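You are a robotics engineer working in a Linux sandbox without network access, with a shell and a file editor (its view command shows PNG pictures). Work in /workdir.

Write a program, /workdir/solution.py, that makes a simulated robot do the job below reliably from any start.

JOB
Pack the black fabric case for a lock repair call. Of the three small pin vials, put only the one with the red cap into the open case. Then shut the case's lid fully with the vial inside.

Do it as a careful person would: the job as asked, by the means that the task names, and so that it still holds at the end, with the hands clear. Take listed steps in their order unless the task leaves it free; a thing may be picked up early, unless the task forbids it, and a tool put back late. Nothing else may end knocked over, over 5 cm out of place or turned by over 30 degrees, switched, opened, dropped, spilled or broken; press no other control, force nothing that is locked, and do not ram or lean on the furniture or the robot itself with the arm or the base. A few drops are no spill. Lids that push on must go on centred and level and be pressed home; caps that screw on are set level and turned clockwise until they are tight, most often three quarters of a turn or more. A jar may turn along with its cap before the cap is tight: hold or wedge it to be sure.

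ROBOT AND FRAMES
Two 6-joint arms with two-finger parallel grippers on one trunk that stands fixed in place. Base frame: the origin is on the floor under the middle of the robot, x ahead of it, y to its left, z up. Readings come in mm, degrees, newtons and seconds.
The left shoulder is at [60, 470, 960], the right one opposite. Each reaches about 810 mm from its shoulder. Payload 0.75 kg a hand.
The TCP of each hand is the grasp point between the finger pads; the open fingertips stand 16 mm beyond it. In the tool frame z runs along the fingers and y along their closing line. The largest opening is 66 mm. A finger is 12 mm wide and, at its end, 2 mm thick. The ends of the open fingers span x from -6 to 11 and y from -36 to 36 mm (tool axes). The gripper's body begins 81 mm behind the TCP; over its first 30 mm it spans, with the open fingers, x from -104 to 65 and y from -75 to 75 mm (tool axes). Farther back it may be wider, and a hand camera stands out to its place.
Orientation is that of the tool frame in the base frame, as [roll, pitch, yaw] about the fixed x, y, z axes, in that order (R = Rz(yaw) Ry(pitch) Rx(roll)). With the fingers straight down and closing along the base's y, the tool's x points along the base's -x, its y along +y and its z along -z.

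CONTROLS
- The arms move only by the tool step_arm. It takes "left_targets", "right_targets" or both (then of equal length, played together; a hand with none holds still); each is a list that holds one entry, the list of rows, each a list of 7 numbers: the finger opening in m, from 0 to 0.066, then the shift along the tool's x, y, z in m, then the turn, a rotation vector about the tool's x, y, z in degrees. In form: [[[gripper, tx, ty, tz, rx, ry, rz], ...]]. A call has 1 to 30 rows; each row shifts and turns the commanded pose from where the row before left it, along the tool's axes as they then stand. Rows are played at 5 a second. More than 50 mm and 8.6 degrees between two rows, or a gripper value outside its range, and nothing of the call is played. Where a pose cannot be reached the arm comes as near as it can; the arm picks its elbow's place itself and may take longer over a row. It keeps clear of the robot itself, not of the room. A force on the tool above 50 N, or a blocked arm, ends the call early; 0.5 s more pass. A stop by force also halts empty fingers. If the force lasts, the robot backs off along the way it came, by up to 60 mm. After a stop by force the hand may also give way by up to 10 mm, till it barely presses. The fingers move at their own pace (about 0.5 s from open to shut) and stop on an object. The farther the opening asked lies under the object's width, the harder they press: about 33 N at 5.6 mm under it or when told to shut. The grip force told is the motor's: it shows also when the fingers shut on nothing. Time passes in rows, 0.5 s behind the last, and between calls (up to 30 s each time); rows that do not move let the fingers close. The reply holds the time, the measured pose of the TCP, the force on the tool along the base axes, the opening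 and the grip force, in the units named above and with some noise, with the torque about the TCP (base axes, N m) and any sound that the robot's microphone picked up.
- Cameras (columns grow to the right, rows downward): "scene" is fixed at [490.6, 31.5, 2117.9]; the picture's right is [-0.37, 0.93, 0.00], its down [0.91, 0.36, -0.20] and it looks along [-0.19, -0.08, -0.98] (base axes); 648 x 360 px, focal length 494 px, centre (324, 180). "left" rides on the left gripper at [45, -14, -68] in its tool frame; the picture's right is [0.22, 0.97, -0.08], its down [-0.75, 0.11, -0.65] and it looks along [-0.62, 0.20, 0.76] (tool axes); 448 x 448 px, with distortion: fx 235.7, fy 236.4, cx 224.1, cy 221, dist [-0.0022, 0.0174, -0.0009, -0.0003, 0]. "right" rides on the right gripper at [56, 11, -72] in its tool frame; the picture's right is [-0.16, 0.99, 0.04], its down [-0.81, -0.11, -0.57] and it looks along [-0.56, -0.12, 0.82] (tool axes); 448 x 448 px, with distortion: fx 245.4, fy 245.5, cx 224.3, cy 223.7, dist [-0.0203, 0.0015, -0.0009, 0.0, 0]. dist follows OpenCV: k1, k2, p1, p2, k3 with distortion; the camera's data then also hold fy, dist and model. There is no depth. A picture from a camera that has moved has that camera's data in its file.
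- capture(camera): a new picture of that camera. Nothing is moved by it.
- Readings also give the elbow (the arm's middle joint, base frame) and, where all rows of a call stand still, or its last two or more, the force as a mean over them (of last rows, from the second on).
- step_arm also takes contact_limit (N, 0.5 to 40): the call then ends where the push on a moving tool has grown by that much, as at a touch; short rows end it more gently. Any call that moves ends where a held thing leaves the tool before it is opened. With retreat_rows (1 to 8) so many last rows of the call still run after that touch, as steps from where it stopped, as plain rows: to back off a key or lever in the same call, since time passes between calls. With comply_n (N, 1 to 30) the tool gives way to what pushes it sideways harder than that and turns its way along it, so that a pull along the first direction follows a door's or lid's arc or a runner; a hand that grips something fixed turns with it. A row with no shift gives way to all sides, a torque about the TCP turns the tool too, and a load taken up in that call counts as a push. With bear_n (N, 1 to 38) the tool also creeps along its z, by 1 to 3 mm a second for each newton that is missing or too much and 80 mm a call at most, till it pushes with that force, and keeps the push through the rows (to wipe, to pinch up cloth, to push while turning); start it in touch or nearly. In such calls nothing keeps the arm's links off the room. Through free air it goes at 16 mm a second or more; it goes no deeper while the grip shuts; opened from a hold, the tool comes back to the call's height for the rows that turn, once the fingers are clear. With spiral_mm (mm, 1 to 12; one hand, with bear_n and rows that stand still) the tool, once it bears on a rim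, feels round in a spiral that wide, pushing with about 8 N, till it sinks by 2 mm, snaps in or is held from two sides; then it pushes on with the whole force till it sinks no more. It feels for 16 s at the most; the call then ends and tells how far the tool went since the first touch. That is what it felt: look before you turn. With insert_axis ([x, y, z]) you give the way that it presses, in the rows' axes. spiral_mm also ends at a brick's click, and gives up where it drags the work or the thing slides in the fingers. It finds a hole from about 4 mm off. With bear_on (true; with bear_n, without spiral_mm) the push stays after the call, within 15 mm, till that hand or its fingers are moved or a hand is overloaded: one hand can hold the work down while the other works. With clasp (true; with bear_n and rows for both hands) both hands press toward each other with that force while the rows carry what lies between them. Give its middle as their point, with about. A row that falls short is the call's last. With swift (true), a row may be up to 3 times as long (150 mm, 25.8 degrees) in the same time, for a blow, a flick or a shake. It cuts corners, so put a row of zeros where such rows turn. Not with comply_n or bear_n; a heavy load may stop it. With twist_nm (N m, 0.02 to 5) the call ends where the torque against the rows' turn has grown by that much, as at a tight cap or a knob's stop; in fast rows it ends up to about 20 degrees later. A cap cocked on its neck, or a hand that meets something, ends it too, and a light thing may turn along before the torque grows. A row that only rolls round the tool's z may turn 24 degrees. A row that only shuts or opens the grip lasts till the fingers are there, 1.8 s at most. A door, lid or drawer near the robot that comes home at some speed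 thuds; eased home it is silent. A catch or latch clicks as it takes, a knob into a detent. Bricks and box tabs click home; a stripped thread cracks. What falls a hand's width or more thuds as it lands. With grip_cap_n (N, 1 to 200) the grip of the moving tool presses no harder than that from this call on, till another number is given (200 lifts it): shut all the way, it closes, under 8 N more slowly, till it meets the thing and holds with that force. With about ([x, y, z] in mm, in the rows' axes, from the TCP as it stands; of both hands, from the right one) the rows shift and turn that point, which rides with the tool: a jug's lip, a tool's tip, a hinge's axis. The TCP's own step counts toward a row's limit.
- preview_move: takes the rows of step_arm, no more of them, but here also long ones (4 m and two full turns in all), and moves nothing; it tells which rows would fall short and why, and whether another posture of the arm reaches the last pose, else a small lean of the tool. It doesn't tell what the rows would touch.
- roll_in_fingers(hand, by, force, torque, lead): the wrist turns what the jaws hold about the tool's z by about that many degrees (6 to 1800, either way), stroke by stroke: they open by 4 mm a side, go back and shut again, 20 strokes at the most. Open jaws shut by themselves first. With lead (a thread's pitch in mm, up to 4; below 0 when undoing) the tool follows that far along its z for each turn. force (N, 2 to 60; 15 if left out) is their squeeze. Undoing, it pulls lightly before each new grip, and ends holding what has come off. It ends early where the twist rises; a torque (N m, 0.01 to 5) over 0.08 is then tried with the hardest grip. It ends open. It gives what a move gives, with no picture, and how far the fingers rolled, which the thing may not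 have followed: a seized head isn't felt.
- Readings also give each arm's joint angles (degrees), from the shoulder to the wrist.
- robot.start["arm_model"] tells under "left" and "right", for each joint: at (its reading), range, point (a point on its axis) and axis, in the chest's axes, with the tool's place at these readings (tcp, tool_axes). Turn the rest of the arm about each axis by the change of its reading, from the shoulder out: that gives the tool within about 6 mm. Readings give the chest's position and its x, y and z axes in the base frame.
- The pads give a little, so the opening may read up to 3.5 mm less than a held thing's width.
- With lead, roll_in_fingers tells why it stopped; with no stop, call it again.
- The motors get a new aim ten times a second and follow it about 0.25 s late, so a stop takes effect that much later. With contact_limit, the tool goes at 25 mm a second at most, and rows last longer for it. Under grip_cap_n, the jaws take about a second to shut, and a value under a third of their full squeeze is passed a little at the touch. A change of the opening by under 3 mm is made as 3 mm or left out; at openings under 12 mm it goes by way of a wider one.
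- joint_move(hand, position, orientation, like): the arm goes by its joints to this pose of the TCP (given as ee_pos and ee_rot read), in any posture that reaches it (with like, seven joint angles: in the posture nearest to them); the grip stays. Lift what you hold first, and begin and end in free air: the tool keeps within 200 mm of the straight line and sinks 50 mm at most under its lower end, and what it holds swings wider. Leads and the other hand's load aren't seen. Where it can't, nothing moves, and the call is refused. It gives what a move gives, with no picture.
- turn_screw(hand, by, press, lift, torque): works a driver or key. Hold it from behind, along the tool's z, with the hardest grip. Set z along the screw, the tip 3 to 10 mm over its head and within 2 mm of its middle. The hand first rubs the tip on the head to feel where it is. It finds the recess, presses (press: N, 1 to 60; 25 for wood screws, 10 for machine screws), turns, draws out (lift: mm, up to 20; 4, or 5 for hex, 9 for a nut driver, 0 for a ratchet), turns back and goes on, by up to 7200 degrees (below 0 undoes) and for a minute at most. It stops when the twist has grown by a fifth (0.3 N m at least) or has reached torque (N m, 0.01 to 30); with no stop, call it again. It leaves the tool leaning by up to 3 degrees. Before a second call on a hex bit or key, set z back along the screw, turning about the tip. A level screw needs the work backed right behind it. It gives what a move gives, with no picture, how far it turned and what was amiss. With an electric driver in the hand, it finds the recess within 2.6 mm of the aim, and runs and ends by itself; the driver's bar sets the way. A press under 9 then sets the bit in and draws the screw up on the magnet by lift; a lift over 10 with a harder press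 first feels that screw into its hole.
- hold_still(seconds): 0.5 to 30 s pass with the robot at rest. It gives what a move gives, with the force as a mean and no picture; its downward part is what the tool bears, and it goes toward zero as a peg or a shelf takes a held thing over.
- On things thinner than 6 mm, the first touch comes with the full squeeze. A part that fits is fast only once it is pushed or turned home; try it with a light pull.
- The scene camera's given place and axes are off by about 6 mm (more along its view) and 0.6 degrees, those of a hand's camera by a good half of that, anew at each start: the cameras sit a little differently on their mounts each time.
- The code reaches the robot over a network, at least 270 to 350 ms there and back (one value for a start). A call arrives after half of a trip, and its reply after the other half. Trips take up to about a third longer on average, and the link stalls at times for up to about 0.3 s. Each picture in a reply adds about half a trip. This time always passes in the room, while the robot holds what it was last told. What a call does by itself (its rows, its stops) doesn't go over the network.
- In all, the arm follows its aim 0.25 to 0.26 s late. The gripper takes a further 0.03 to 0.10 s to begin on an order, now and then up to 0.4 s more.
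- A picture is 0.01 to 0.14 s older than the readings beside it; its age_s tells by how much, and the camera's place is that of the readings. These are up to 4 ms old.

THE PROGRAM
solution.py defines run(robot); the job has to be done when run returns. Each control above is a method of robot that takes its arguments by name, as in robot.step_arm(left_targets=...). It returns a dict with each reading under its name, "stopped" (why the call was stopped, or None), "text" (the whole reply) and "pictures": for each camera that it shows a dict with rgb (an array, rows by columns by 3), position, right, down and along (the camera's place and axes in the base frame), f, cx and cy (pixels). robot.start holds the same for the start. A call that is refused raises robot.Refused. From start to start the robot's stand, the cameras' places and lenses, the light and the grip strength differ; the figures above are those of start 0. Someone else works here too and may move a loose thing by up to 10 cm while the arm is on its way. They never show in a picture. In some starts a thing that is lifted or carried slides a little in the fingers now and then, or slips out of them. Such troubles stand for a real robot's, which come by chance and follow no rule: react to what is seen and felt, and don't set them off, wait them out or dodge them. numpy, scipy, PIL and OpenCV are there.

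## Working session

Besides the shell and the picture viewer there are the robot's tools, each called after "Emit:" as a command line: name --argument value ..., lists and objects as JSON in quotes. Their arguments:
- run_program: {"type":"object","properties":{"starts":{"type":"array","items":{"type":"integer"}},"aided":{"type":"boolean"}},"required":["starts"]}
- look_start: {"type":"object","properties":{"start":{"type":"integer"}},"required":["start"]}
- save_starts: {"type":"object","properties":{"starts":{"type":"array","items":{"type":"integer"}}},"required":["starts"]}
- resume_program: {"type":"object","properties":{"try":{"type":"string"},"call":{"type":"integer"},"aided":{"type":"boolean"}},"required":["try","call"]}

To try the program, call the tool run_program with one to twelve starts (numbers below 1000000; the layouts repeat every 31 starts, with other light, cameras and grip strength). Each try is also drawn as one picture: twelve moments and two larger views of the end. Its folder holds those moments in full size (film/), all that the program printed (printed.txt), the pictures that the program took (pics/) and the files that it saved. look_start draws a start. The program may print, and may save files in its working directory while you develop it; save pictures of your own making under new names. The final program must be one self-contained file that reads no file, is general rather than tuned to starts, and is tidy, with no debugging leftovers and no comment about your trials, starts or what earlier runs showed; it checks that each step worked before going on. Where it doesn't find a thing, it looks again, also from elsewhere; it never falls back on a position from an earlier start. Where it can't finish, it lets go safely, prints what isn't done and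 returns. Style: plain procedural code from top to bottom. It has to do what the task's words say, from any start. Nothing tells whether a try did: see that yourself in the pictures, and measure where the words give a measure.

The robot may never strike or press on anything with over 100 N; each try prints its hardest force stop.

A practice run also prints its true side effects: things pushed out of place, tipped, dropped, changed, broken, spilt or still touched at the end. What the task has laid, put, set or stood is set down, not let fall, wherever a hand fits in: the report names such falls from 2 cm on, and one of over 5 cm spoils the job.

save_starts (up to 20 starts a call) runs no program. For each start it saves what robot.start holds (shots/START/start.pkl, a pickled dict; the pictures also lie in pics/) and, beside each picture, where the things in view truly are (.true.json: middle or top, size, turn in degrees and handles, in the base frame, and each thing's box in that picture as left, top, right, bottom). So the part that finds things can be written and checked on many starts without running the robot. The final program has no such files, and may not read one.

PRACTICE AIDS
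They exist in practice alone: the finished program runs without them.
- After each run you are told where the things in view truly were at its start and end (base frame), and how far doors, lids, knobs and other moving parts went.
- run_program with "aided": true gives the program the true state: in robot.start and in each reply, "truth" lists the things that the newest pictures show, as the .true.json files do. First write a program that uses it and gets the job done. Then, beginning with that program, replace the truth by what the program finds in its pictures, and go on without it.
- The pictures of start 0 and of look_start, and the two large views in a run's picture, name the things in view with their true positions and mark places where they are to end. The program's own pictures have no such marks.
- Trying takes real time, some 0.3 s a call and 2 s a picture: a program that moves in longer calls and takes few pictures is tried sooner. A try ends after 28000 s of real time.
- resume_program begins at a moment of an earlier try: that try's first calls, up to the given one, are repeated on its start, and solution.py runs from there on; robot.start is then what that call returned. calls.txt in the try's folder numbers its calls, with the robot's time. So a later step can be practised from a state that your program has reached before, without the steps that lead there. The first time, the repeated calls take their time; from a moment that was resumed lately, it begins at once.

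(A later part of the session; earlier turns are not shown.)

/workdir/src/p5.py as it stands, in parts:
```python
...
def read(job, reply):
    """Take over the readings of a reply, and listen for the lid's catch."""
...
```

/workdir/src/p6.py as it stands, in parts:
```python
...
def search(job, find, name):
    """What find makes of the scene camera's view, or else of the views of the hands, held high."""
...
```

```bash
cd /workdir && cat src/p2.py src/p3.py
```

```text
# ---------------------------------------------------------------- seeing

def as_view(picture, by_hand):
    """A picture without distortion or colour cast, with its camera's lens and pose.

    A hand's camera shows large things only in part, so there their outlines have to fit better to be trusted.
    """
    lens = np.array([[picture["f"], 0, picture["cx"]], [0, picture.get("fy", picture["f"]), picture["cy"]], [0, 0, 1.0]])
    rgb = np.asarray(picture["rgb"], np.float32)
    if picture.get("dist") is not None:
        rgb = cv2.undistort(rgb, lens, np.array(picture["dist"], float))
    rgb = rgb / np.median((rgb + 1) / (rgb.mean(axis=2, keepdims=True) + 1), axis=(0, 1))
    pose = pointing(picture["position"], np.array(picture["along"], float), np.array(picture["right"], float))
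    shade = np.log(cv2.GaussianBlur(rgb.max(axis=2), (0, 0), 0.8) + 8)
    return SimpleNamespace(rgb=rgb, shade=shade, lens=lens, pose=pose, by_hand=by_hand)


def project(view, points):
    p = local(view.pose, points) @ view.lens.T
    return p[..., :2] / np.maximum(p[..., 2:], 1)


def on_level(view, pixels, z):
    """Where the pixels' lines of sight meet the height z."""
    rays = np.insert(np.asarray(pixels, float), 2, 1, axis=-1) @ (view.pose[:3, :3] @ np.linalg.inv(view.lens)).T
    return view.pose[:3, 3] + rays * (z - view.pose[2, 3]) / np.minimum(rays[..., 2:], -1e-3)


def sample(image, pixels, beyond=0):
    return ndimage.map_coordinates(image, [pixels[..., 1], pixels[..., 0]], order=1, cval=beyond)


def slopes(shade, faint=0):
    """Toward where the picture gets brighter, as complex numbers whose size is near 1 at a clear edge.

    An edge is clear if it is well above both the picture's grain and the slope called faint.
    """
    down, across = np.gradient(shade)
    slope = across + 1j * down
    return slope / np.hypot(abs(slope), max(faint, 2.5 * np.median(abs(slope[slope != 0]))))


def contrast(field, pixels, along):
    """The slopes on an outline; their real part lies across it and is positive where its inside is the brighter."""
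    return sample(field, pixels) / (unit(along) @ [-1j, 1])


def edge_contrast(view, field, points, along):
    pixels = project(view, points)
    return contrast(field, pixels, project(view, points + along) - pixels)


def grid(*ticks):
    return np.stack(np.meshgrid(*ticks), axis=-1).reshape(-1, len(ticks))


def from_above(view, image, middle, reach, cell):
    """The image laid on the level plane through middle (x along its rows), and its cells' places."""
    ticks = np.arange(-reach, reach, cell)
    places = middle + np.stack(np.broadcast_arrays(ticks, ticks[:, None], 0), axis=-1)
    return sample(image, project(view, places)), places


def best_match(field, places, points, weights, yaws):
    """Slide and turn a pattern of weighted points over a field seen from above; gives the best x, y and yaw.

    Complex weights are directions, which turn with the pattern.
    """
    size, cell = len(field), places[0, 1, 0] - places[0, 0, 0]
    spectrum, found = fft.fft2(field.astype(np.complex64)), []
    for yaw in yaws:
        pattern = np.zeros((size, size), np.complex64)
        at = np.round(moved(turn(Z, yaw), points) / cell).astype(int) % size
        np.add.at(pattern, (at[:, 1], at[:, 0]), weights * (np.exp(1j * np.radians(yaw)) if np.iscomplexobj(weights) else 1))
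        match = fft.ifft2(spectrum * fft.fft2(pattern).conj()).real
        peak = np.unravel_index(match.argmax(), match.shape)
        found.append((match[peak], *places[peak][:2], yaw))
    return max(found)[1:]


def find_cart(view, rough_height):
    """The pose of the mat's middle, from the blue rim, with x pointing away from the robot; or None."""
    red, green, blue = np.moveaxis(cv2.GaussianBlur(view.rgb, (0, 0), 0.8), 2, 0)
    blueness = np.clip((blue - red) / (red + green + blue + 30) - 0.03, 0, 0.2) / 0.2
    rim, along = outline(MAT, 0, -RIM_WIDTH / 2, RIM_HEIGHT)
    inward = np.cross(Z, along)
    middle = on_level(view, view.lens[:2, 2], rough_height + RIM_HEIGHT)
    field, places = from_above(view, cv2.GaussianBlur(blueness, (0, 0), 1.5), middle, 960, 6)
    x, y, yaw = best_match(field, places, np.vstack([rim, rim + 25 * inward]), np.repeat([1, -1], len(rim)), np.arange(-90, 90, 1.5))

    def score(v):
        pose = shift(v[:3]) @ turn(Z, v[3])
        return np.mean(sample(blueness, project(view, moved(pose, rim))) - sample(blueness, project(view, moved(pose, rim + 8 * inward))))

    fit, v = climb(score, [x, y, rough_height, yaw], [4, 4, 10, 1])
    return shift(v[:3]) @ turn(Z, v[3]) if fit > (0.35 if view.by_hand else 0.12) else None


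def edges(*outlines):
    """Points, directions and signs of outlines (inset, z, sign) of the case; +1 is brighter inside, -1 darker."""
    parts = [(*outline(CASE, CORNER, inset, z), sign) for inset, z, sign in outlines]
    return SimpleNamespace(points=np.vstack([part[0] for part in parts]), along=np.vstack([part[1] for part in parts]),
                           signs=np.concatenate([np.full(len(part[0]), part[2]) for part in parts]))


# From above, the tray's brim is a bright ring and the lid's chamfer a dark one.
BRIM_EDGES = edges((0, BRIM, 1), (WALL, BRIM, -1))
LID_EDGES = edges((0, 0, 0), (WALL, 0, 0), (0, LID - CHAMFER, -1), (CHAMFER, LID, 1))


def in_sight(view, case, points):
    """Which of the points the lid doesn't hide."""
    sight = points[:, None] + unit(view.pose[:3, 3] - points)[:, None] * np.arange(4, 240, 5)[:, None]
    return lid_distance(case, sight).min(axis=1) > -0.5


def fit_case(view, cart, places, lids):
    """The case's pose and its lid's angle that fit the edges of brim and lid best, near these places (x, y, yaw) and angles."""
    field = slopes(view.shade)

    def placed(v):
        pose = shift(np.insert(v[..., :2], 2, cart[2, 3], axis=-1)) @ turn(Z, v[..., 2])
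        return SimpleNamespace(pose=pose, lid=np.clip(v[..., 3], 0, 115))

    def parts(v):
        case = placed(v)
        return (case.pose, BRIM_EDGES), (lid_pose(case.pose, case.lid), LID_EDGES)

    def score(v, seen):
        brim, lid = (edge_contrast(view, field, moved(pose, part.points), turned(pose, part.along)) * keep
                     for (pose, part), keep in zip(parts(v), seen))
        upward = np.maximum(np.cos(np.radians(placed(v).lid)), 0)
        total = brim.real @ BRIM_EDGES.signs + upward * (lid.real @ LID_EDGES.signs) + 0.6 * np.sum(lid ** 2, axis=-1).real
        return total / len(BRIM_EDGES.signs)

    starts = []
    for lid in lids:
        guesses = np.insert(np.array(places, float), 3, lid, axis=1)
        middle = guesses.mean(axis=0)
        seen = [in_sight(view, placed(middle), moved(pose, part.points)) for pose, part in parts(middle)]
        starts += [(fit, guess, seen) for fit, guess in zip(score(guesses, seen), guesses)]
    starts.sort(key=lambda start: -start[0])
    fit, v = best_of(climb(lambda v: score(v, seen), guess, [2, 2, 1, 2]) for _, guess, seen in starts[:5])
    case = placed(v)
    case.fit = fit
    return case


def follow_tray(view, case):
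    """The pose of the case that may have slid a little, from the part of its brim that is away from the lid's edges; or None."""
    keep = in_sight(view, case, moved(case.pose, BRIM_EDGES.points)) & (BRIM_EDGES.points[:, 1] < CASE[1] - CORNER)
    points, along, signs = BRIM_EDGES.points[keep], BRIM_EDGES.along[keep], BRIM_EDGES.signs[keep]
    field = slopes(view.shade)

    def slid(v):
        return case.pose @ shift(v * [1, 1, 0]) @ turn(Z, v[..., 2])

    def score(v):
        return edge_contrast(view, field, moved(slid(v), points), turned(slid(v), along)).real @ signs / max(len(signs), 60)

    guesses = grid(np.arange(-9, 10, 3), np.arange(-30, 31, 2), np.arange(-5, 6))
    fit, v = best_of(climb(score, guess, [2, 2, 1]) for guess in guesses[np.argsort(-score(guesses))[:3]])
    return slid(v) if fit > 0.35 else None


def find_case(view, cart, last=None):
    """The case anywhere on the cart; or None. The raised lid is darker than the mat, which tells the hinge's side.

    Only a lid that has been lowered is sought near shut. Its angle hardly shows there, so it counts as no lower than it was left.
    """
    def matched(part, height):
        shade, places = from_above(view, view.shade, cart[:3, 3] + height * Z, 400, 2.5)
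        wanted = outside(local(cart, places), MAT) < -2
        if last is not None:
            wanted &= outside(local(last.pose, places), CASE) < 130
        field = ndimage.gaussian_filter(slopes(shade) * wanted, 0.7)
        return best_match(field, places, part.points, part.signs * (part.along[:, :2] @ [1j, -1]), yaws)

    def lid_shade(case):
        body = grid(np.arange(-100, 101, 10), np.arange(-80, 81, 10), [LID / 2])
        return np.median(sample(view.shade, project(view, moved(lid_pose(case.pose, case.lid), body)), beyond=view.shade.max()))

    yaws = np.arange(-90, 90, 1.5) if last is None else heading(last.pose[:3, 0]) + np.arange(-36, 37, 1.5)
    tray, raised = np.array([matched(BRIM_EDGES, BRIM)]), range(40, 116, 3)
    found = [fit_case(view, cart, tray, raised)]
    if last is None:
        found.append(fit_case(view, cart, tray + [0, 0, 180], raised))
        case = max(found, key=lambda case: case.fit - lid_shade(case))
    else:
        slides = np.arange(-6, 7, 3)
        nearby = grid(slides, slides, [-2, 0, 2]) + [*last.pose[:2, 3], heading(last.pose[:3, 0])]
        found.append(fit_case(view, cart, nearby, np.arange(2, last.lid + 14, 4) if last.lid < 90 else [last.lid]))
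        if last.lid < 90:
            found[-1].fit += 0.25
            found.append(fit_case(view, cart, [matched(LID_EDGES, HINGE[2] + LID - CHAMFER / 2)], [2, 12, 25]))
        case = max(found, key=lambda case: case.fit)
        case.lid = max(case.lid, min(last.lid, LID_HELD))
    return case if case.fit > (0.75 if view.by_hand else 0.45) else None


def find_lid(view, guess):
    """The pose of the raised lid, near guess, from its dark shape seen end on; or None."""
    eye = local(guess, view.pose[:3, 3])
    corner = np.array([np.sign(eye[0]) * (CASE[0] - 10), 10 - CASE[1], LID / 2])
    sight = pointing(corner, corner - eye, Z)

    def placed(v):
        return guess @ shift(moved(sight, v[None, :3])[0]) @ turn(v[3:]) @ shift(-corner)

    def score(v, field):
        points = moved(placed(v), LID_EDGES.points)
        pixels = project(view, points[local(view.pose, points)[:, 2] > 20]).astype(np.float32)
        darkness = -contrast(field, *spread(cv2.convexHull(pixels, clockwise=True)[:, 0], 2)).real.sum() / 200
        return darkness * (1 - 0.01 * np.sum((v / [20, 15, 15, 4, 3, 3]) ** 2))

    def refined(v):
        for field in fields:
            fit, v = climb(lambda v: score(v, field), v, [2, 4, 8, 2, 2, 2])
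        return fit, v

    fields = [slopes(ndimage.gaussian_filter(view.shade, blur), faint=0.3 / (blur + 1)) for blur in (6, 3, 1)]
    guesses = grid(np.arange(-60, 61, 6.0), [-24, -8, 8, 24], [-25, 0, 25], np.arange(-10, 11, 5), [-5, 0, 5], [0])
    fit, v = best_of(map(refined, sorted(guesses, key=lambda v: -score(v, fields[0]))[:6]))
    return placed(v) if fit > 0.45 else None


def camera_offset(view):
    """How far a hand's camera sits from its given place, from the outline of the open fingers.

    The view's pose is in the tool frame.
    """
    corners = np.array([[15.3, 44.2, -9.7], [10.5, 32.4, 15.3], [0.6, 32.4, 15.3], [-7.2, 32.4, -23.7]])
    sides = np.diff(corners, axis=0)
    points = (corners[:-1, None] + sides[:, None] * np.linspace(0.1, 0.9, 14)[:, None]).reshape(-1, 3)
    along = np.repeat(unit(sides), 14, axis=0)
    points, along = np.vstack([points, points * [1, -1, 1]]), np.vstack([along, along * [-1, 1, -1]])

    def score(offset, field):
        darkness = -edge_contrast(view, field, points - offset[..., None, :], along).real.mean(axis=-1)
        return darkness * (1 - 0.0005 * np.sum(offset ** 2, axis=-1))

    field, across = slopes(view.shade), np.arange(-12, 12.1, 1.5)
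    guesses = grid(across, across, np.arange(-12, 13, 4)) @ view.pose[:3, :3].T
    guesses = guesses[np.argsort(-score(guesses, ndimage.gaussian_filter(field, 2)))[:4]]
    return best_of(climb(lambda offset: score(offset, field), guess, [1, 1, 1]) for guess in guesses)[1]

RING = np.column_stack([np.cos(np.arange(24) * np.pi / 12), np.sin(np.arange(24) * np.pi / 12), np.zeros(24)])


def blobs(mask, least):
    """The pixels (column, row) of each patch of the mask that has at least so many."""
    labels, count = ndimage.label(mask, np.ones((3, 3)))
    sizes = np.bincount(labels.ravel())
    return [np.argwhere(labels == k)[:, ::-1] for k in range(1, count + 1) if sizes[k] >= least]


def vial_ends(view, hues, expected):
    """The pixels of each patch of these hues that is of a vial's size, largest first.

    expected(pixel) gives the place of a vial that is seen there, or None where there can be none.
    """
    red, green, blue = np.moveaxis(cv2.GaussianBlur(view.rgb, (0, 0), 0.6), 2, 0)
    excess = red - np.minimum(green, blue)
    excess *= (green - blue > hues[0] * excess) & (green - blue < hues[1] * excess)
    tinted = (excess > np.maximum(0.2 * red, 5)) & (excess > 0.45 * cv2.dilate(excess, np.ones((5, 5))))
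    vivid = excess > np.maximum(0.33 * red, 14)
    found = []
    for pixels in blobs(tinted, 8):
        place = expected(pixels.mean(axis=0)) if vivid[pixels[:, 1], pixels[:, 0]].sum() >= 8 else None
        if place is not None and 40 < len(pixels) * (local(view.pose, place)[2] / view.lens[0, 0]) ** 2 < 1400:
            found.append(pixels)
    return sorted(found, key=len, reverse=True)


def vial_patches(view, cart):
    """The pixels of each bright or coloured thing on the mat."""
    rows, columns = np.indices(view.shade.shape)
    inset = -outside(local(cart, on_level(view, np.stack([columns, rows], axis=-1), cart[2, 3] + RIM_HEIGHT)), MAT)
    on_mat = inset > 0
    red, green, blue = np.moveaxis(view.rgb, 2, 0)
    ground = np.percentile(red[on_mat], 80) if on_mat.any() else 255
    mask = (red > 1.7 * ground) | (red - blue > np.maximum(0.3 * red, 14)) | (blue - red > np.maximum(0.4 * blue, 20)) & (inset > 12)
    return blobs(ndimage.binary_closing(mask & on_mat, np.ones((3, 3))), 20)


def doubts(width=1.5, length=2.5, direction=40, level=12):
    return SimpleNamespace(width=width, length=length, direction=direction, level=level)


def fit_vial(view, guess, parts, doubt, level=None):
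    """Fit the vial's pose and size to the outlines of its parts: the pixels of "cap", "base" or "whole".

    level is the height of what it rests on; without one it is held, and fingers may hide its end faces.
    doubt says how far the guess's width, length and direction, and that level, may be off.
    """
    extents = {name: (pixels @ RING[:, :2].T).max(axis=0) + 0.3 for name, pixels in parts.items()}
    scatter = 0.4 + 0.015 * np.sqrt(min(map(len, parts.values())))
    shown = RING @ unit(local(guess.pose, view.pose[:3, 3]) * [1, 1, 0]) > (0 if level is None else -2)

    def shaped(v):
        return SimpleNamespace(pose=guess.pose @ shift(v[:3]) @ turn([v[3], v[4], 0]), width=guess.width + v[5], length=guess.length + v[6])

    def misfit(v):
        vial = shaped(v)
        axis, middle = vial.pose[:3, 2], vial.pose[:3, 3]
        circles = np.array([RING * width * vial.width / 2 + z * Z for width, z in (
            (1, vial.length / 2), (1, vial.length / 2 - CAP_HEIGHT * vial.width),
            (BODY_WIDTH, (BASE_LENGTH - 0.5) * vial.length), (BODY_WIDTH, -vial.length / 2))])
        rings = np.clip(project(view, moved(vial.pose, circles)), 0, view.shade.shape[::-1]) @ RING[:, :2].T
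        model = dict(cap=rings[:2], base=rings[2:], whole=rings)
        gaps = np.concatenate([np.clip(extent, model[name][:, shown].max(axis=(0, 1)), model[name].max(axis=(0, 1))) - extent
                               for name, extent in extents.items()]) / scatter
        rules = [v[5] / doubt.width, v[6] / doubt.length, v[3] / doubt.direction, v[4] / doubt.direction]
        if level is not None and abs(guess.pose[2, 2]) > 0.7:
            rules += [(middle[2] - level - vial.length / 2) / doubt.level, axis[0] / 0.07, axis[1] / 0.07]
        elif level is not None:
            rules += [(middle[2] - level - 0.47 * vial.width) / doubt.level, axis[2] / 0.07]
        return np.concatenate([0.5 * gaps / (1 + (gaps / 2) ** 2) ** 0.3, rules])

    best = least_squares(misfit, np.zeros(7), x_scale=[2, 2, 2, 3, 3, 1, 1], max_nfev=60)
    vial = shaped(best.x)
    vial.misfit = best.cost
    return vial


def find_vial(view, cart, level, size, doubt, standing=None):
    """The red-capped vial as it lies or stands on the cart at about this level; or None."""
    def expected(pixel):
        place = on_level(view, pixel, level + (0.9 * size.length if standing else size.width / 2))
        return place if outside(local(cart, place), MAT) < 25 else None

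    caps = vial_ends(view, RED, expected)
    if not caps:
        return None
    cap, middle = caps[0], caps[0].mean(axis=0)
    head = on_level(view, middle, level + size.width / 2)

    def from_head(pixels):
        return np.linalg.norm(on_level(view, pixels, head[2]) - head, axis=1)

    patch = min(vial_patches(view, cart) + [cap], key=lambda patch: (np.linalg.norm(patch - middle, axis=1).min() > 3, -len(patch)))
    bases = [base for base in vial_ends(view, BRASS, expected) if from_head(base).mean() < 1.3 * size.length]
    fits = []
    for rest in [patch[from_head(patch) < 90]] + bases[:2]:
        whole = np.vstack([cap, rest])
        axis = unit(head - on_level(view, whole.mean(axis=0), head[2]) + 0.01 * X)
        poses = {False: pointing(head - 0.4 * size.length * axis, axis, Z),
                 True: shift(on_level(view, middle, level + 0.9 * size.length) - 0.4 * size.length * Z)}
        fits += [fit_vial(view, SimpleNamespace(pose=pose, width=size.width, length=size.length), dict(cap=cap, whole=whole), doubt, level)
                 for upright, pose in poses.items() if standing in (None, upright)]
    return min(fits, key=lambda vial: vial.misfit)


def find_held_vial(view, guess):
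    """The vial in the other hand, near guess, from as much of its cap and base as the fingers leave in sight; or None."""
    middle = guess.pose[:3, 3]
    scale = view.lens[0, 0] / local(view.pose, middle)[2]
    caps, bases = (vial_ends(view, hues, lambda pixel: middle if np.linalg.norm(pixel - project(view, middle)) < 90 * scale else None)[:3]
                   for hues in (RED, BRASS))
    exact = doubts(width=0.01, length=0.01, direction=7)
    choices = [dict(cap=cap, base=base) for cap in caps for base in bases] + [dict(cap=cap) for cap in caps] + [dict(base=base) for base in bases]
    best, least = None, 60
    for parts in choices:
        vial = fit_vial(view, guess, parts, exact)
        cost = vial.misfit + 20 * (2 - len(parts)) + (np.linalg.norm(vial.pose[:3, 3] - middle) / 15) ** 2
        if cost < least:
            best, least = vial, cost
    return best
```

```bash
cd /workdir && cat src/p4.py; cat dev/footer.py; cat build.sh
```

```text
# ---------------------------------------------------------------- planning

# Joints are kept as: swing, rise of the upper arm, rise of the forearm, roll, bend and spin of the wrist.
TOOL_ON_WRIST = pointing([0, 0, 0], X, -Z)
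SIDE_ON = pointing([0, 0, 0], -X, Z)    # a tool that points at the z axis and closes across it
BOTH_WAYS = turn(Z, [0, 180])

# The hand as balls (x, y, z, radius) in the tool frame; a finger's y counts from its pad.
FINGER_BALLS = np.array([[5, 2, 12, 4], [4, 4, 2, 6.5], [4, 7, -12, 9], [2, 11, -30, 13], [0, 15, -50, 17], [0, 19, -72, 21]])
BODY_BALLS = np.array([[0, -52, -98, 24], [0, -18, -98, 27], [0, 18, -98, 27], [0, 52, -98, 24], [-82, 0, -105, 30],
                       [-42, 0, -118, 20], [0, 0, -140, 36], [0, 0, -175, 34], [0, 0, -205, 34]])
FINGERS = 2 * len(FINGER_BALLS)


def combined(*choices):
    """Every product of one pose from each of the choices."""
    poses = np.eye(4)
    for choice in choices:
        poses = poses.reshape(-1, 1, 4, 4) @ choice.reshape(1, -1, 4, 4)
    return poses.reshape(-1, 4, 4)


def arm_frames(arm, joints):
    """The poses of elbow, wrist and tool."""
    swing, upper, fore, roll, bend, spin = np.moveaxis(joints, -1, 0)
    elbow = shift(arm.shoulder) @ turn(Z, swing) @ turn(Y, -upper) @ shift(arm.upper * X)
    wrist = elbow @ turn(Y, upper - fore) @ shift(arm.fore * X)
    return elbow, wrist, wrist @ turn(X, roll) @ turn(Y, bend) @ turn(X, spin) @ shift(arm.hand * X) @ TOOL_ON_WRIST


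def joints_for(arm, poses):
    """The joints that reach the poses with the elbow up; a pose out of reach gives a straight arm."""
    x, y, z = np.moveaxis(poses[..., :3, 3] - arm.hand * poses[..., :3, 2] - arm.shoulder, -1, 0)
    span, rise = np.sqrt(x * x + y * y + z * z), np.arctan2(z, np.hypot(x, y))
    upper, fore = (np.degrees(rise + sign * np.arccos(np.clip((a * a + span * span - b * b) / (2 * a * span), -1, 1)))
                   for sign, a, b in ((1, arm.upper, arm.fore), (-1, arm.fore, arm.upper)))
    swing = np.degrees(np.arctan2(y, x))
    m = turn(Y, fore) @ turn(Z, -swing) @ poses @ TOOL_ON_WRIST.T
    wrist = np.degrees([np.arctan2(m[..., 1, 0], -m[..., 2, 0]), np.arccos(np.clip(m[..., 0, 0], -1, 1)),
                        np.arctan2(m[..., 0, 1], m[..., 0, 2])])
    return np.stack([swing, upper, fore, *wrist], axis=-1)


def slack(joints):
    """How many degrees the joints are from a limit, a straight arm or a straight wrist."""
    swing, upper, fore, roll, bend, spin = np.moveaxis(joints, -1, 0)
    return np.min([135 - abs(swing), upper - 12, 170 - upper, upper - fore - 22, 158 - upper + fore,
                   170 - abs(roll), bend - 12, 124 - bend, 173 - abs(spin)], axis=0)


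def hand_balls(arm, opening):
    finger = FINGER_BALLS + [0, opening / 2, 0, 0]
    camera = [*(arm.camera[:3, 3] - 10 * arm.camera[:3, 2]), 20]
    return np.vstack([finger, finger * [1, -1, 1, 1], BODY_BALLS, camera])


def arm_balls(arm, joints, opening):
    """The middles and radii of balls that cover the hand, fingers first, and the arm."""
    elbow, wrist, tool = arm_frames(arm, joints)
    hand = hand_balls(arm, opening)
    links = moved(wrist, np.outer([-0.17, -0.35, -0.55, -0.8], arm.fore * X)), moved(elbow, np.outer([0, -0.3], arm.upper * X))
    return np.concatenate([moved(tool, hand[:, :3]), *links], axis=-2), np.append(hand[:, 3], [32, 32, 32, 35, 45, 40])


def ball_gaps(middles, radii, others, other_radii):
    """From each ball to the nearest of the others."""
    squares = (middles ** 2).sum(axis=-1)[..., None] + (others ** 2).sum(axis=-1) - 2 * middles @ others.T
    return (np.sqrt(np.maximum(squares, 0)) - other_radii).min(axis=-1) - radii


def clearance(job, arm, joints, opening, at_work=False, lid=True, partner=True):
    """The least gap between the arm and what is round it.

    Fingers at work are guided by sight and touch: they may meet the mat and come nearer to things.
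    """
    middles, radii = arm_balls(arm, joints, opening)
    finger = at_work * (np.arange(len(radii)) < FINGERS)
    gaps = [np.full(middles.shape[:-1], 500.0)]
    if job.cart is not None:
        on_cart = local(job.cart, middles)
        rim = solid(abs(outside(on_cart, MAT) - RIM_WIDTH / 2) - RIM_WIDTH / 2, on_cart[..., 2] - RIM_HEIGHT)
        beyond = MAT[0] + 40 - on_cart[..., 0] + 1000 * (abs(on_cart[..., 1]) > 2 * MAT[1])
        gaps += [on_cart[..., 2] + 15 + 100 * finger, rim + 10, beyond]
    if job.case is not None:
        gaps.append(tray_distance(job.case, middles))
        if lid:
            gaps.append(lid_distance(job.case, middles))
    if len(job.others):
        gaps.append(ball_gaps(middles, 0, job.others, 22))
    if partner:
        other = other_arm(job, arm)
        gaps.append(ball_gaps(middles, 0, *arm_balls(other, joints_for(other, other.pose), other.opening)))
    return (np.min(gaps, axis=0) - radii + 10 * finger).min(axis=-1)


def other_arm(job, arm):
    return job.arms[arm is job.arms[0]]


def rate(job, arm, courses, opening, **options):
    """For courses of poses (course, step, 4, 4): the least slack and the least gap along each."""
    joints = joints_for(arm, courses)
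    ease = slack(joints).min(axis=-1) - 1000 * (abs(np.diff(joints, axis=-2)).max(axis=(-1, -2), initial=0) > 150)
    gap = np.full(len(courses), -1000.0)
    if (ease > 0).any():
        gap[ease > 0] = clearance(job, arm, joints[ease > 0], opening, at_work=True, **options).min(axis=-1)
    return ease, gap


def comfort(ease):
    return 0.8 * np.minimum(ease, 10) + 0.5 * np.minimum(ease, 22)


def staleness(job, poses):
    """How much the poses are like those that have been tried before, so that a new try goes another way."""
    likeness = 0
    for tried in job.tried:
        apart = np.sum((poses - tried)[..., :3, :] ** 2 / [0.3, 0.3, 0.3, 1600], axis=(-1, -2))
        likeness += np.exp(-apart)
    return 8 * likeness


def tilt_of(poses):
    """How far the tool leans from pointing straight down."""
    return np.degrees(np.arccos(np.clip(-poses[..., 2, 2], -1, 1)))


def turning(arm, poses):
    """How far the wrist has to turn from where it is."""
    return abs(joints_for(arm, poses) - joints_for(arm, arm.pose))[..., 3:].sum(axis=-1)


def way_to(job, arm, goal):
    """Tool poses along a way through free air to goal; a held vial stays over the cart."""
    ends = joints_for(arm, np.array([arm.pose, goal]))
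    at_ends = clearance(job, arm, ends, arm.opening)
    shares = np.array([np.interp(np.linspace(0, 3, 31), range(4), corner) for corner in np.eye(4)]).T

    def judge(vias):
        joints = shares @ np.concatenate([np.broadcast_to(ends[:1], vias[:, :1].shape), vias, np.broadcast_to(ends[1:], vias[:, :1].shape)], axis=1)
        tools = arm_frames(arm, joints)[2]
        places = tools[..., :3, 3]
        from_ends = np.linalg.norm(places[..., None, :] - places[:, None, [0, -1]], axis=-1)
        wanted_gap, wanted_slack = (at_ends + 0.25 * from_ends).min(axis=-1), (slack(ends) + 0.1 * from_ends).min(axis=-1)
        gaps = clearance(job, arm, joints, arm.opening)
        short = np.maximum(np.minimum(wanted_gap, 55) - gaps, 0) + 2 * np.maximum(np.minimum(wanted_slack, 10) - slack(joints), 0)
        if job.holder is arm:
            short += 0.3 * np.maximum(outside(local(job.cart, places), MAT) + 50, 0)
        length = np.linalg.norm(np.diff(places, axis=1), axis=-1).sum(axis=1) + abs(np.diff(joints, axis=1)).sum(axis=(1, 2))
        return short.max(axis=1) + short.mean(axis=1) + 0.02 * length, gaps.min(axis=1), tools

    middle, scatter = np.linspace(*ends, 4)[1:3], np.tile([15.0, 20, 25, 12, 15, 12], (2, 1))
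    best, chance = middle, np.random.default_rng(0)
    for _ in range(6):
        vias = np.concatenate([best[None], middle + scatter * chance.normal(size=(120, 2, 6))])
        cost, gaps, tools = judge(vias)
        order = np.argsort(cost)
        best, middle, scatter = vias[order[0]], vias[order[:12]].mean(axis=0), 0.3 * scatter + 0.6 * vias[order[:12]].std(axis=0)
    if gaps[order[0]] < min(8, *at_ends) - 4:
        raise Setback(f"the {arm.side} arm has no clear way")
    return tools[order[0]]


def plan_lookouts(job, arm, spots):
    """Poses in which the hand's camera looks down from high up on those of the spots that it can get over."""
    lookouts = []
    for spot in spots:
        swings = heading(spot - arm.shoulder) + np.arange(-20, 21, 10)
        joints = grid(swings, np.arange(40, 131, 10), np.arange(10, 71, 10), [0], np.arange(40, 111, 10), [-150, -90, 0, 90, 150])
        poses = arm_frames(arm, joints)[2]
        cameras = poses @ arm.camera
        astray = np.linalg.norm(moved(cameras, np.array([[0, -60, 420]]))[:, 0] - spot, axis=1)
        ease, gap = rate(job, arm, poses[:, None], OPEN)
        k = (comfort(ease) + np.minimum(gap, 70) - 0.2 * astray - 0.5 * tilt_of(cameras) - 0.02 * turning(arm, poses)).argmax()
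        if gap[k] > 30 and tilt_of(cameras[k]) < 45:
            lookouts.append(poses[k])
    return lookouts


def grips_across(rounds, leans, offsets):
    """Tool poses in the vial's frame that close across it, leaning toward the cap and set off along it."""
    return combined(turn(Z, rounds), shift(np.outer(offsets, Z)), turn(Y, np.negative(leans)), SIDE_ON, BOTH_WAYS, shift(-PINCH))


def grips_by_ends(rounds):
    return combined(turn(Z, rounds), SIDE_ON, turn(Z, [90, -90]), shift(-PINCH))


def is_by_ends(grips):
    return abs(grips[..., 2, 1]) > 0.9


def is_standing(vial):
    return abs(vial.pose[2, 2]) > 0.7


def resting_pose(vial, like=X):
    """The vial's pose set level: x is up if it lies, and toward like if it stands."""
    if is_standing(vial):
        return pointing(vial.pose[:3, 3], Z, like)
    return pointing(vial.pose[:3, 3], vial.pose[:3, 2] * [1, 1, 0], Z)


def plan_pick(job):
    """The arm, its grip in the vial's frame and a pose from which it comes in."""
    vial, leans = job.vial, np.arange(-60, 61, 10)
    if is_standing(vial):
        grips = grips_across(np.arange(0, 360, 15), [50, 60, 70, 80], [vial.length / 2 - 10])
    else:
        grips = np.vstack([grips_by_ends(leans), grips_across([0], leans, [0])])
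    asides = np.vstack([[0, 0, 0], 25 * RING[::3]])
    grips, asides = np.repeat(grips, len(asides), axis=0), np.tile(asides, (len(grips), 1))
    held = resting_pose(vial) @ grips
    lowest = shift(np.outer(job.cart[2, 3] + FINGERTIP - held[:, 2, 3], Z)) @ held
    courses = np.stack([shift(asides) @ held @ shift(-75 * Z), held @ shift(-35 * Z), lowest], axis=1)
    merit = (15 * is_by_ends(grips) - np.interp(tilt_of(held), [0, 40, 60], [0, 4, 30])
             - 0.05 * np.linalg.norm(asides, axis=1) - staleness(job, held))
    plans = []
    for arm in job.arms:
        ease, gap = rate(job, arm, courses, OPEN)
        cameras = courses[:, 0] @ arm.camera
        centred = np.sum(unit(vial.pose[:3, 3] - cameras[:, :3, 3]) * cameras[:, :3, 2], axis=1)
        sight = 30 * np.minimum(-cameras[:, 2, 2], 0.7) + 80 * np.minimum(centred, 0.9)
        worth = merit + np.minimum(gap, 35) + comfort(ease) + sight - 0.02 * turning(arm, held) - 100 * (gap < 0)
        k = worth.argmax()
        plans.append(SimpleNamespace(arm=arm, grip=grips[k], pose=held[k], start=courses[k, 0], gap=gap[k], worth=worth[k]))
    plan = max(plans, key=lambda plan: plan.worth)
    if plan.gap < 0:
        raise Setback("neither hand can get at the vial")
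    job.tried.append(plan.pose)
    return plan


def plan_set_down(job, arm, spots):
    """The best pose in which the arm rests its vial on one of the spots, with the gap round it on the way down."""
    vial, rounds = job.vial, np.arange(0, 360, 15)
    rests = np.vstack([combined(shift(vial.width / 2 * Z), turn(Z, rounds), turn(Y, 90), turn(Z, rounds)),
                       combined(shift(vial.length / 2 * Z), turn(Z, rounds))]) @ job.grip
    tips = moved(rests, np.array([[x, y, FINGERTIP] for x in TIP_EDGES for y in (-arm.width / 2 - 2, arm.width / 2 + 2)]))
    fall = np.maximum(-tips[..., 2].min(axis=1), 0)
    keep = (tilt_of(rests) < 55) & (fall < 9)
    poses, fall = combined(shift(spots), shift(np.outer(fall[keep], Z)) @ rests[keep]), np.tile(fall[keep], len(spots))
    if not len(poses):
        return None
    ease, gap = rate(job, arm, shift(np.outer([75, 35, 0], Z)) @ poses[:, None], min(arm.width + 16, OPEN))
    worth = np.minimum(gap, 45) + comfort(ease) - fall - 0.1 * tilt_of(poses) - 0.02 * turning(arm, poses) - staleness(job, poses)
    k = worth.argmax()
    return SimpleNamespace(pose=poses[k], gap=gap[k]) if gap[k] > 0 else None


def tray_spots(job):
    return moved(job.case.pose, np.array([[x, y, FLOOR] for x in (-75, -40, 0) for y in (-35, -10, 15)]))


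def plan_hand_over(job, giver, taker):
    """The giver's pose above the case, and the taker's grip in the vial's frame."""
    rounds = np.arange(0, 360, 15)
    across = grips_across(rounds, [-40, -20, 0, 20, 40], np.array([-1, 0, 1]) * (job.vial.length / 2 - 11))
    grips = np.vstack([across, grips_by_ends(rounds)])
    giving = hand_balls(giver, giver.width)
    gaps = []
    for opening, back in ((OPEN, 35), (OPEN, 0), (job.vial.width, 0)):
        taking = hand_balls(taker, opening)
        gap = ball_gaps(moved(grips @ shift(-back * Z), taking[:, :3]), taking[:, 3], moved(job.grip, giving[:, :3]), giving[:, 3])
        gaps.append(np.minimum(gap[:, :FINGERS].min(axis=1), gap[:, FINGERS:].min(axis=1) - 20))
    end_on = abs(unit((grips @ taker.camera)[:, :3, 3])[:, 2])
    merit = (2 * np.minimum(np.min(gaps, axis=0), 15) - 0.3 * abs((grips @ shift(PINCH))[:, 2, 3]) - 8 * abs(grips[:, 2, 2])
             - 60 * np.maximum(end_on - 0.6, 0))
    chosen = np.argsort(-merit)[:48]
    grips, merit = grips[chosen], merit[chosen]

    spots = moved(job.case.pose, grid([-90, -60, -30], [-10, 20], np.arange(120, 341, 40)))
    yaws = heading(spots[0] - giver.shoulder) + np.arange(-45, 76, 15)
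    offers = combined(shift(spots), turn(Z, yaws), turn(Y, [0, 20, 40, 60]), TOOL_ON_WRIST, turn(Z, np.arange(0, 360, 30)))
    ease, gap = rate(job, giver, offers[:, None] @ shift(np.outer([0, -70], Z)), OPEN)
    places = local(job.case.pose, offers[:, :3, 3])
    value = np.minimum(gap, 60) + comfort(ease) - 0.03 * turning(giver, offers) - places @ [-0.1, 0, 0.1]
    chosen = np.argsort(-value)[:800]
    offers, value = offers[chosen], value[chosen] - 1000 * (gap[chosen] < 15)

    takes = combined(offers @ np.linalg.inv(job.grip), grips)
    worth = (np.add.outer(value, merit).ravel() + 0.7 * np.minimum(slack(joints_for(taker, takes)), 20) - 0.03 * turning(taker, takes)
             - np.maximum(tilt_of(takes) - 75, 0))
    chosen = np.argsort(-worth)[:1500]
    ease, gap = rate(job, taker, takes[chosen, None] @ shift(np.outer([0, -35, -75], Z)), OPEN, partner=False)
    k = (worth[chosen] + np.minimum(gap, 60) + comfort(ease) - staleness(job, takes[chosen])).argmax()
    offer, grip = divmod(chosen[k], len(grips))
    if gap[k] < 15 or value[offer] < -500:
        raise Setback("the hands cannot meet above the case")
    job.tried.append(takes[chosen[k]])
    return SimpleNamespace(offer=offers[offer], grip=grips[grip])


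def held_angles(case):
    return np.linspace(case.lid, min(case.lid, LID_HELD), 9)


def lid_course(case, grip):
    """Tool poses that turn the gripped lid down to LID_HELD, and those that guide it on between the open fingertips."""
    gripped = lid_pose(case.pose, held_angles(case)) @ grip
    outward = np.sign(grip[0, 3]) * X
    guided = lid_pose(case.pose, np.linspace(min(case.lid, LID_HELD), LID_LEFT, 4)) @ shift(12 * outward) @ grip
    guided[:, :3, :3] = gripped[-1, :3, :3]
    return gripped, np.vstack([guided, shift([60 * case.pose[:3, :3] @ outward]) @ guided[-1]])


def plan_lid_grip(job):
    """The arm and its grip on one end of the lid, in the lid's frame, with the camera on the hinge's side."""
    grips = np.array([pointing([end * (CASE[0] - 18), y, LID / 2], -end * X * np.cos(lean) + Y * np.sin(lean), Y)
                      for end in (-1, 1) for y in (-10, -30) for lean in np.radians([-10, 0, 10, 20, 30])])
    starts = lid_pose(job.case.pose, job.case.lid) @ grips @ shift(-85 * Z)
    courses = np.array([np.vstack([start[None], *lid_course(job.case, grip)]) for start, grip in zip(starts, grips)])
    plans = []
    for arm in job.arms:
        ease, gap = rate(job, arm, courses, OPEN, lid=False)
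        worth = comfort(ease) + np.minimum(gap, 15) - 8 * abs(grips[:, 1, 2]) - 0.07 * grips[:, 1, 3] - staleness(job, starts)
        k = worth.argmax()
        plans.append(SimpleNamespace(arm=arm, grip=grips[k], start=starts[k], worth=worth[k], gap=gap[k]))
    plan = max(plans, key=lambda plan: plan.worth)
    if plan.gap < 0:
        raise Setback("neither hand can get at the lid")
    job.tried.append(plan.start)
    return plan


def plan_press(job):
    """The arm and the poses in which its shut fingers follow a spot on the lid's top till it is almost shut."""
    angles = [job.case.lid + 20, *np.linspace(job.case.lid + 10, 10, 5), 0, -10]
    spots = grid([-90, -60, -30, 0], np.array([45, 70]) - CASE[1], [LID])
    arcs = shift(moved(lid_pose(job.case.pose, angles), spots)).swapaxes(0, 1)
    plans = []
    for arm in job.arms:
        yaws = heading(job.case.pose[:3, 3] - arm.shoulder) + np.arange(-30, 31, 30)
        holds = combined(turn(Z, yaws), turn(Y, np.arange(10, 91, 10)), TOOL_ON_WRIST, turn(Z, np.arange(-135, 136, 45)),
                         shift(-PINCH[0], 0, -FINGERTIP))
        courses = np.concatenate([arc @ holds[:, None] for arc in arcs])
        ease, gap = rate(job, arm, courses, 0, lid=False)
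        body, starts = hand_balls(arm, 0)[FINGERS:], courses[:, 0]
        for step in (1, -2):
            case = SimpleNamespace(pose=job.case.pose, lid=angles[step])
            gap = np.minimum(gap, (lid_distance(case, moved(courses[:, step], body[:, :3])) - body[:, 3]).min(axis=1))
        from_catch = np.repeat(spots @ [-0.05, 0.3, 0], len(holds))
        worth = comfort(ease) + np.minimum(gap, 30) - 0.3 * tilt_of(starts) - from_catch - 0.02 * turning(arm, starts) - staleness(job, starts)
        k = worth.argmax()
        plans.append(SimpleNamespace(arm=arm, course=courses[k, :-2], worth=worth[k], gap=gap[k]))
    plan = max(plans, key=lambda plan: plan.worth)
    if plan.gap < 0:
        raise Setback("neither hand can reach the top of the lid")
    job.tried.append(plan.course[0])
    return plan



# ---- development logging
import pickle as _pk, traceback as _tb
_L=[]; _D={'depth':0,'truth':None,'n':0,'t':0}
def _p(*a): _L.append('%3d %5.1f '%(_D['n'],_D['t'])+'  '*_D['depth']+' '.join(str(x) for x in a))
def _I(x,k=0): return np.round(x,k).tolist() if k else np.round(x).astype(int).tolist()
def _wrap(name,after=None,before=True):
    if name not in globals(): return
    f=globals()[name]
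    def g(*a,**k):
        if before: _p('>',name,*[x.side for x in a if hasattr(x,'side')])
        _D['depth']+=1
        try: r=f(*a,**k)
        except Setback as e:
            if not hasattr(e,'seen'): e.seen=1; _p('SETBACK',e)
            raise
        finally: _D['depth']-=1
        if after:
            try: _p(' ',name,after(r,*a,**k))
            except Exception as e: _p('logfail',name,repr(e))
        return r
    globals()[name]=g
def _tv(v):
    t=[x for x in _D['truth'] or [] if x['name']=='pin vial']
    if not t: return ''
    x=min(t,key=lambda x:np.linalg.norm(x['centre']-v.pose[:3,3]))
    return f"true {x['centre']} {x['size'][1:]} tilt {x['tilt']}"
def _sv(v,job,arm,*a,**k):
    return f"{_I(v.pose[:3,3])} in tool {_I(local(arm.pose,v.pose[:3,3]),1)} axis {_I(v.pose[:3,2]@arm.pose[:3,:3],2)} size {v.width:.1f} {v.length:.1f} misfit {v.misfit:.1f} {list(getattr(v,'parts',''))} cam {_I(arm.camera_offset,1)} {_tv(v)}"
def _piv(): return [(x['pivot'],x['now']) for x in _D['truth'] or [] if 'pivot' in x]
def _case(job):
    c=job.case
    return 'no case' if c is None else f"case {_I(c.pose[:3,3])} {np.degrees(np.arctan2(c.pose[1,0],c.pose[0,0])):.0f} lid {c.lid:.0f} fit {c.fit:.2f} "+str([(x['pivot'],x['now']) for x in _D['truth'] or [] if 'pivot' in x])
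_wrap('move',lambda r,job,arm,*a,**k:f"{arm.side[0]} {_I(arm.pose[:3,3],1)} lag {_I((arm.pose-arm.aim)[:3,3])} w {arm.width} F{_I(_D.get(arm.side,0))} {_D.pop('heard','')}",False)
_wrap('bear_down',lambda r,job,arm,f,low:f"{arm.side[0]} {f}N {_I(arm.pose[:3,3],1)} tilt {tilt_of(arm.pose):.0f} low {low:.0f} w {arm.width} F{_I(_D.get(arm.side,0))} {_D.pop('heard','')}",False)
_wrap('settle',lambda r,job,arm,goal,**k:f"err {_I((arm.pose-goal)[:3,3],1)}",False)
for _n in ('sight_vial','sight_held_vial'): _wrap(_n,_sv,False)
_wrap('locate_vials',lambda r,job:f"vial {_I(job.vial.pose[:3,3])} {_I(job.vial.pose[:3,2],2)} {_tv(job.vial)} others {_I(job.others)}",False)
for _n in ('locate_case','check_case_unmoved'): _wrap(_n,lambda r,job:_case(job),False)
for _n in ('plan_pick','plan_set_down','plan_hand_over','plan_lid_grip','plan_press'):
    _wrap(_n,lambda r,*a,**k:None if r is None else {k:(v.side if hasattr(v,'side') else _I(v[:3,3]) if np.ndim(v)==2 else round(float(v),1)) for k,v in vars(r).items() if np.ndim(v) in (0,2)},False)
for _n in ('pick','hand_over','set_down','park','swing_lid','press_lid','draw_back','put_back','shut_lid','pack_vial'): _wrap(_n)
_wrap('sight_lid',lambda r,job,arm,*a,**k:f"{_I(local(a[0],r[:3,3]),1)} {_I(step_between(a[0],r)[1],1)} cam {_I(arm.camera_offset,1)} {_piv()}",False)
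class _R:
    def __init__(s,r): s.r=r; s.start=r.start; s.Refused=r.Refused
    def __getattr__(s,n):
        def call(**k):
            x=getattr(s.r,n)(**k); _D['n']+=1; _D['t']=x.get('time_s',_D['t'])
            for h in SIDES: _D[h]=x.get(h+'_wrist_force',_D.get(h,0))
            if x.get('truth'): _D['truth']=x['truth']
            h=[l for l in x['text'].split('\n') if not l.startswith(('left_','right_','left joints','right joints','chest','time'))]
            if h and n!='capture': _D['heard']=_D.get('heard','')+' | '.join(h)[:200]
            return x
        return call
_run=run
def run(robot):
    try: _run(_R(robot))
    except Exception as e:
        _p(_tb.format_exc()); print('EXC',repr(e))
    open('dbg.txt','w').write('\n'.join(_L)+'\n')
_wrap('undo_drag',lambda r,job,place,angle:f"at {angle:.0f} drift {_I((job.case.pose[:3,3]-place)[:2],1)} corr {_I(r[:2,3],1)} {_piv()}",False)
_wrap('calibrate',lambda r,job:[_I(a.camera_offset,1) for a in job.arms],False)
_wrap('close_on_vial',lambda r,job,arm,vial,grip:f"{arm.side} w {arm.width} scale {r:.2f} lean {np.degrees(np.arcsin(grip[2,2])):.0f}",False)
_ho=hand_over
def hand_over(job):
    _ho(job); look(job,job.holder)
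#!/bin/bash
cd /workdir
cat src/p[1-9].py > solution.py
[ "$1" = dev ] && cat dev/footer.py >> solution.py
python3 -c "import ast;ast.parse(open('solution.py').read())"
```

```bash
cd /workdir && ls runs | tail -25; d=$(ls -d runs/*start109); sed -n 1,40p $d/dbg.txt | cut -c1-230
```

```text
026_start2
026_start20
027_start101
027_start12
027_start13
027_start2
027_start20
031_start101
031_start108
031_start111
031_start113
031_start118
031_start126
032_start109
032_start110
032_start112
032_start114
032_start115
032_start116
032_start117
032_start119
032_start120
032_start121
032_start122
032_start123
  1   3.0     move l [413.5, 469.5, 1329.9] lag [-1, 1, -3] w 66.0 F[-8, 0, -13] 
  3   6.8     move l [301.9, 469.0, 1157.1] lag [2, 0, 0] w 66.0 F[7, 1, 6] 
  4   9.9     move r [413.4, -471.0, 1332.8] lag [-2, -1, -1] w 66.0 F[-8, -1, -13] 
  6  13.6     move r [301.2, -469.5, 1160.0] lag [1, 0, 2] w 66.0 F[7, 0, 6] 
  6  13.6   calibrate [[-4.4, 3.1, 0.2], [-1.8, 1.7, 0.1]]
  6  13.6 > pack_vial
  8  13.6     locate_case case [411, -93, 973] -5 lid 110 fit 1.01 []
 10  13.6     locate_vials vial [387, 200, 978] [0.06, 1.0, 0.01]  others [[457, 282, 988], [507, 189, 988]]
 10  13.6   > pick
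 10  13.6       plan_pick {'arm': 'left', 'grip': [6, 4, 0], 'pose': [391, 200, 984], 'start': [409, 218, 1059], 'gap': 36.7, 'worth': 87.5}
 10  13.6     > park right
 11  18.2       move l [301.9, 469.0, 1157.0] lag [2, 0, 0] w 66.0 F[6, 0, 6] 
 13  26.8       move l [407.0, 221.0, 1057.6] lag [-2, 3, -1] w 66.0 F[-13, 11, -6] 
 14  26.8       sight_vial [383, 175, 930] in tool [20.5, -49.5, 127.2] axis [0.06, 0.99, -0.13] size 15.9 37.4 misfit 54.7 [] cam [-4.4, 3.1, 0.2] 
 15  30.8         move l [392.3, 174.8, 981.9] lag [3, 3, 7] w 64.3 F[5, -1, 20] 
 16  32.3         move l [391.9, 175.3, 981.6] lag [7, 4, 15] w 64.6 F[10, -2, 23] 
 17  33.9         move l [391.2, 175.6, 981.0] lag [11, 5, 22] w 64.3 F[14, -2, 28] 
 18  35.4         move l [390.9, 175.9, 981.1] lag [15, 7, 29] w 65.0 F[-7, 14, 21] 
 19  36.9         move l [391.1, 175.2, 980.9] lag [18, 8, 36] w 63.6 F[13, 0, 42] 
 20  38.1         SETBACK the left arm stopped in row 2 (left hand): the force on the tool passed its limit at 50 N (the readings are from after the stop); the commanded pose is now the measured one
 20  38.1 > draw_back left
 21  39.6     move l [390.4, 177.2, 981.8] lag [0, 0, 0] w 66.0 F[-10, 10, -5] stops so far: 1, the hardest at 50 N | stopped in row 2 (left hand): the force on the tool passed its limit at 50 N (the readings are from after the st
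 22  42.1     move l [389.7, 178.2, 1029.1] lag [2, 0, -12] w 66.0 F[0, 1, -9] stops so far: 1, the hardest at 50 N
 22  42.1   > park left
 24  50.7       move l [303.0, 469.3, 1150.5] lag [3, 0, -7] w 66.0 F[1, -2, -7] stops so far: 1, the hardest at 50 Nstops so far: 1, the hardest at 50 N
 24  50.7 > draw_back right
 24  50.7 > pack_vial
 25  50.7     locate_case case [410, -93, 973] -5 lid 110 fit 1.00 []
 27  50.7     locate_vials vial [387, 201, 978] [0.06, 1.0, 0.01]  others [[457, 282, 988], [507, 189, 988]]
 27  50.7   > pick
 27  50.7       plan_pick {'arm': 'left', 'grip': [6, -4, 0], 'pose': [382, 201, 984], 'start': [400, 218, 1059], 'gap': 36.5, 'worth': 85.3}
 27  50.7     > park right
 28  54.6       move l [303.0, 469.3, 1150.5] lag [3, 0, -7] w 66.0 F[2, -1, -9] stops so far: 1, the hardest at 50 N
 30  65.2       move l [399.7, 219.9, 1060.8] lag [0, 1, 2] w 66.0 F[-13, 10, -6] stops so far: 1, the hardest at 50 Nstops so far: 1, the hardest at 50 N
 31  65.2       sight_vial [374, 176, 969] in tool [-23.6, 45.1, 92.4] axis [0.04, -1.0, 0.06] size 22.3 39.3 misfit 4.4 [] cam [-4.4, 3.1, 0.2] 
 32  68.8         move l [370.9, 172.9, 1018.1] lag [1, -2, 7] w 66.0 F[0, 0, 6] stops so far: 1, the hardest at 50 N
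 33  70.4         move l [369.1, 175.0, 1008.7] lag [2, -3, 3] w 66.0 F[5, -6, 5] stops so far: 1, the hardest at 50 N
 34  71.8         move l [368.4, 175.6, 1008.7] lag [1, -3, -1] w 66.0 F[-2, 2, -2] stops so far: 1, the hardest at 50 N
 35  73.3         move l [367.8, 176.6, 1010.3] lag [0, -2, -3] w 66.0 F[-7, 6, -9] stops so far: 1, the hardest at 50 N
 35  73.3       settle err [-1.3, 0.6, -2.4]
```

```bash
cd /workdir && python3 - <<'E'
import glob,re,ast
import numpy as np
rows=[]
for f in sorted(glob.glob('runs/0[23][0-9]_*/dbg.txt')):
    L=open(f).read().split('\n')
    for i,l in enumerate(L):
        if ' settle err' in l:
            # the previous move
            m=re.search(r'move (\w) (\[.*?\]) lag (\[.*?\])',L[i-1])
            if m:
                lag=ast.literal_eval(m.group(3))
                rows.append((lag[2],f,i,l.strip()))
rows.sort(reverse=True)
print(len(rows))
for r in rows[:25]: print(r)
print(np.percentile([r[0] for r in rows],[1,10,50,90,99]))
E
```

```text
458
(35, 'runs/023_start18/dbg.txt', 37, '45 109.6       settle err [-1.7, 3.1, 3.1]')
(8, 'runs/031_start113/dbg.txt', 54, '52 117.2       settle err [-0.8, -1.7, 0.4]')
(7, 'runs/032_start117/dbg.txt', 67, '57 128.3       settle err [-1.1, -2.8, 0.8]')
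(7, 'runs/020_start2/dbg.txt', 160, '131 306.9       settle err [0.2, -0.5, 0.2]')
(6, 'runs/020_start2/dbg.txt', 50, '41  81.8       settle err [3.0, -0.3, 1.7]')
(5, 'runs/025_start100/dbg.txt', 18, '17  31.2       settle err [0.5, -0.9, 0.2]')
(5, 'runs/025_start100/dbg.txt', 15, '15  29.0       settle err [0.0, -0.9, -0.5]')
(5, 'runs/020_start2/dbg.txt', 47, '39  79.5       settle err [0.3, -2.5, 1.4]')
(4, 'runs/032_start119/dbg.txt', 18, '17  31.1       settle err [0.5, -1.0, 0.6]')
(4, 'runs/032_start117/dbg.txt', 70, '59 130.9       settle err [-1.6, 0.6, -2.5]')
(4, 'runs/032_start112/dbg.txt', 19, '18  33.4       settle err [-0.2, 0.3, 2.0]')
(4, 'runs/031_start108/dbg.txt', 19, '18  31.1       settle err [-0.1, 1.0, 3.6]')
(4, 'runs/025_start106/dbg.txt', 80, '72 154.6       settle err [-1.5, 0.5, -0.2]')
(4, 'runs/025_start106/dbg.txt', 77, '70 151.2       settle err [-0.3, -0.1, 0.6]')
(4, 'runs/022_start33/dbg.txt', 87, '78 169.2       settle err [-0.2, 0.2, 0.8]')
(4, 'runs/022_start33/dbg.txt', 84, '76 165.3       settle err [0.7, -0.4, 0.4]')
(4, 'runs/020_start2/dbg.txt', 163, '133 310.6       settle err [0.1, -0.7, 1.1]')
(3, 'runs/032_start122/dbg.txt', 19, '18  33.0       settle err [-0.7, -1.0, 0.4]')
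(3, 'runs/032_start119/dbg.txt', 15, '15  28.9       settle err [1.3, -0.1, -0.9]')
(3, 'runs/032_start117/dbg.txt', 88, '76 173.9       settle err [-0.4, 0.9, -2.2]')
(3, 'runs/031_start118/dbg.txt', 76, '69 144.4       settle err [1.3, -1.0, -0.3]')
(3, 'runs/031_start118/dbg.txt', 73, '67 142.1       settle err [-1.3, 0.2, 2.5]')
(3, 'runs/025_start106/dbg.txt', 82, '73 156.9       settle err [1.9, 1.4, -1.3]')
(3, 'runs/025_start104/dbg.txt', 23, '22  38.2       settle err [0.6, -0.2, 0.2]')
(3, 'runs/023_start3/dbg.txt', 55, '52 109.7       settle err [-0.1, -0.3, -0.2]')
[-25.86 -18.    -4.5    2.     5.43]
```

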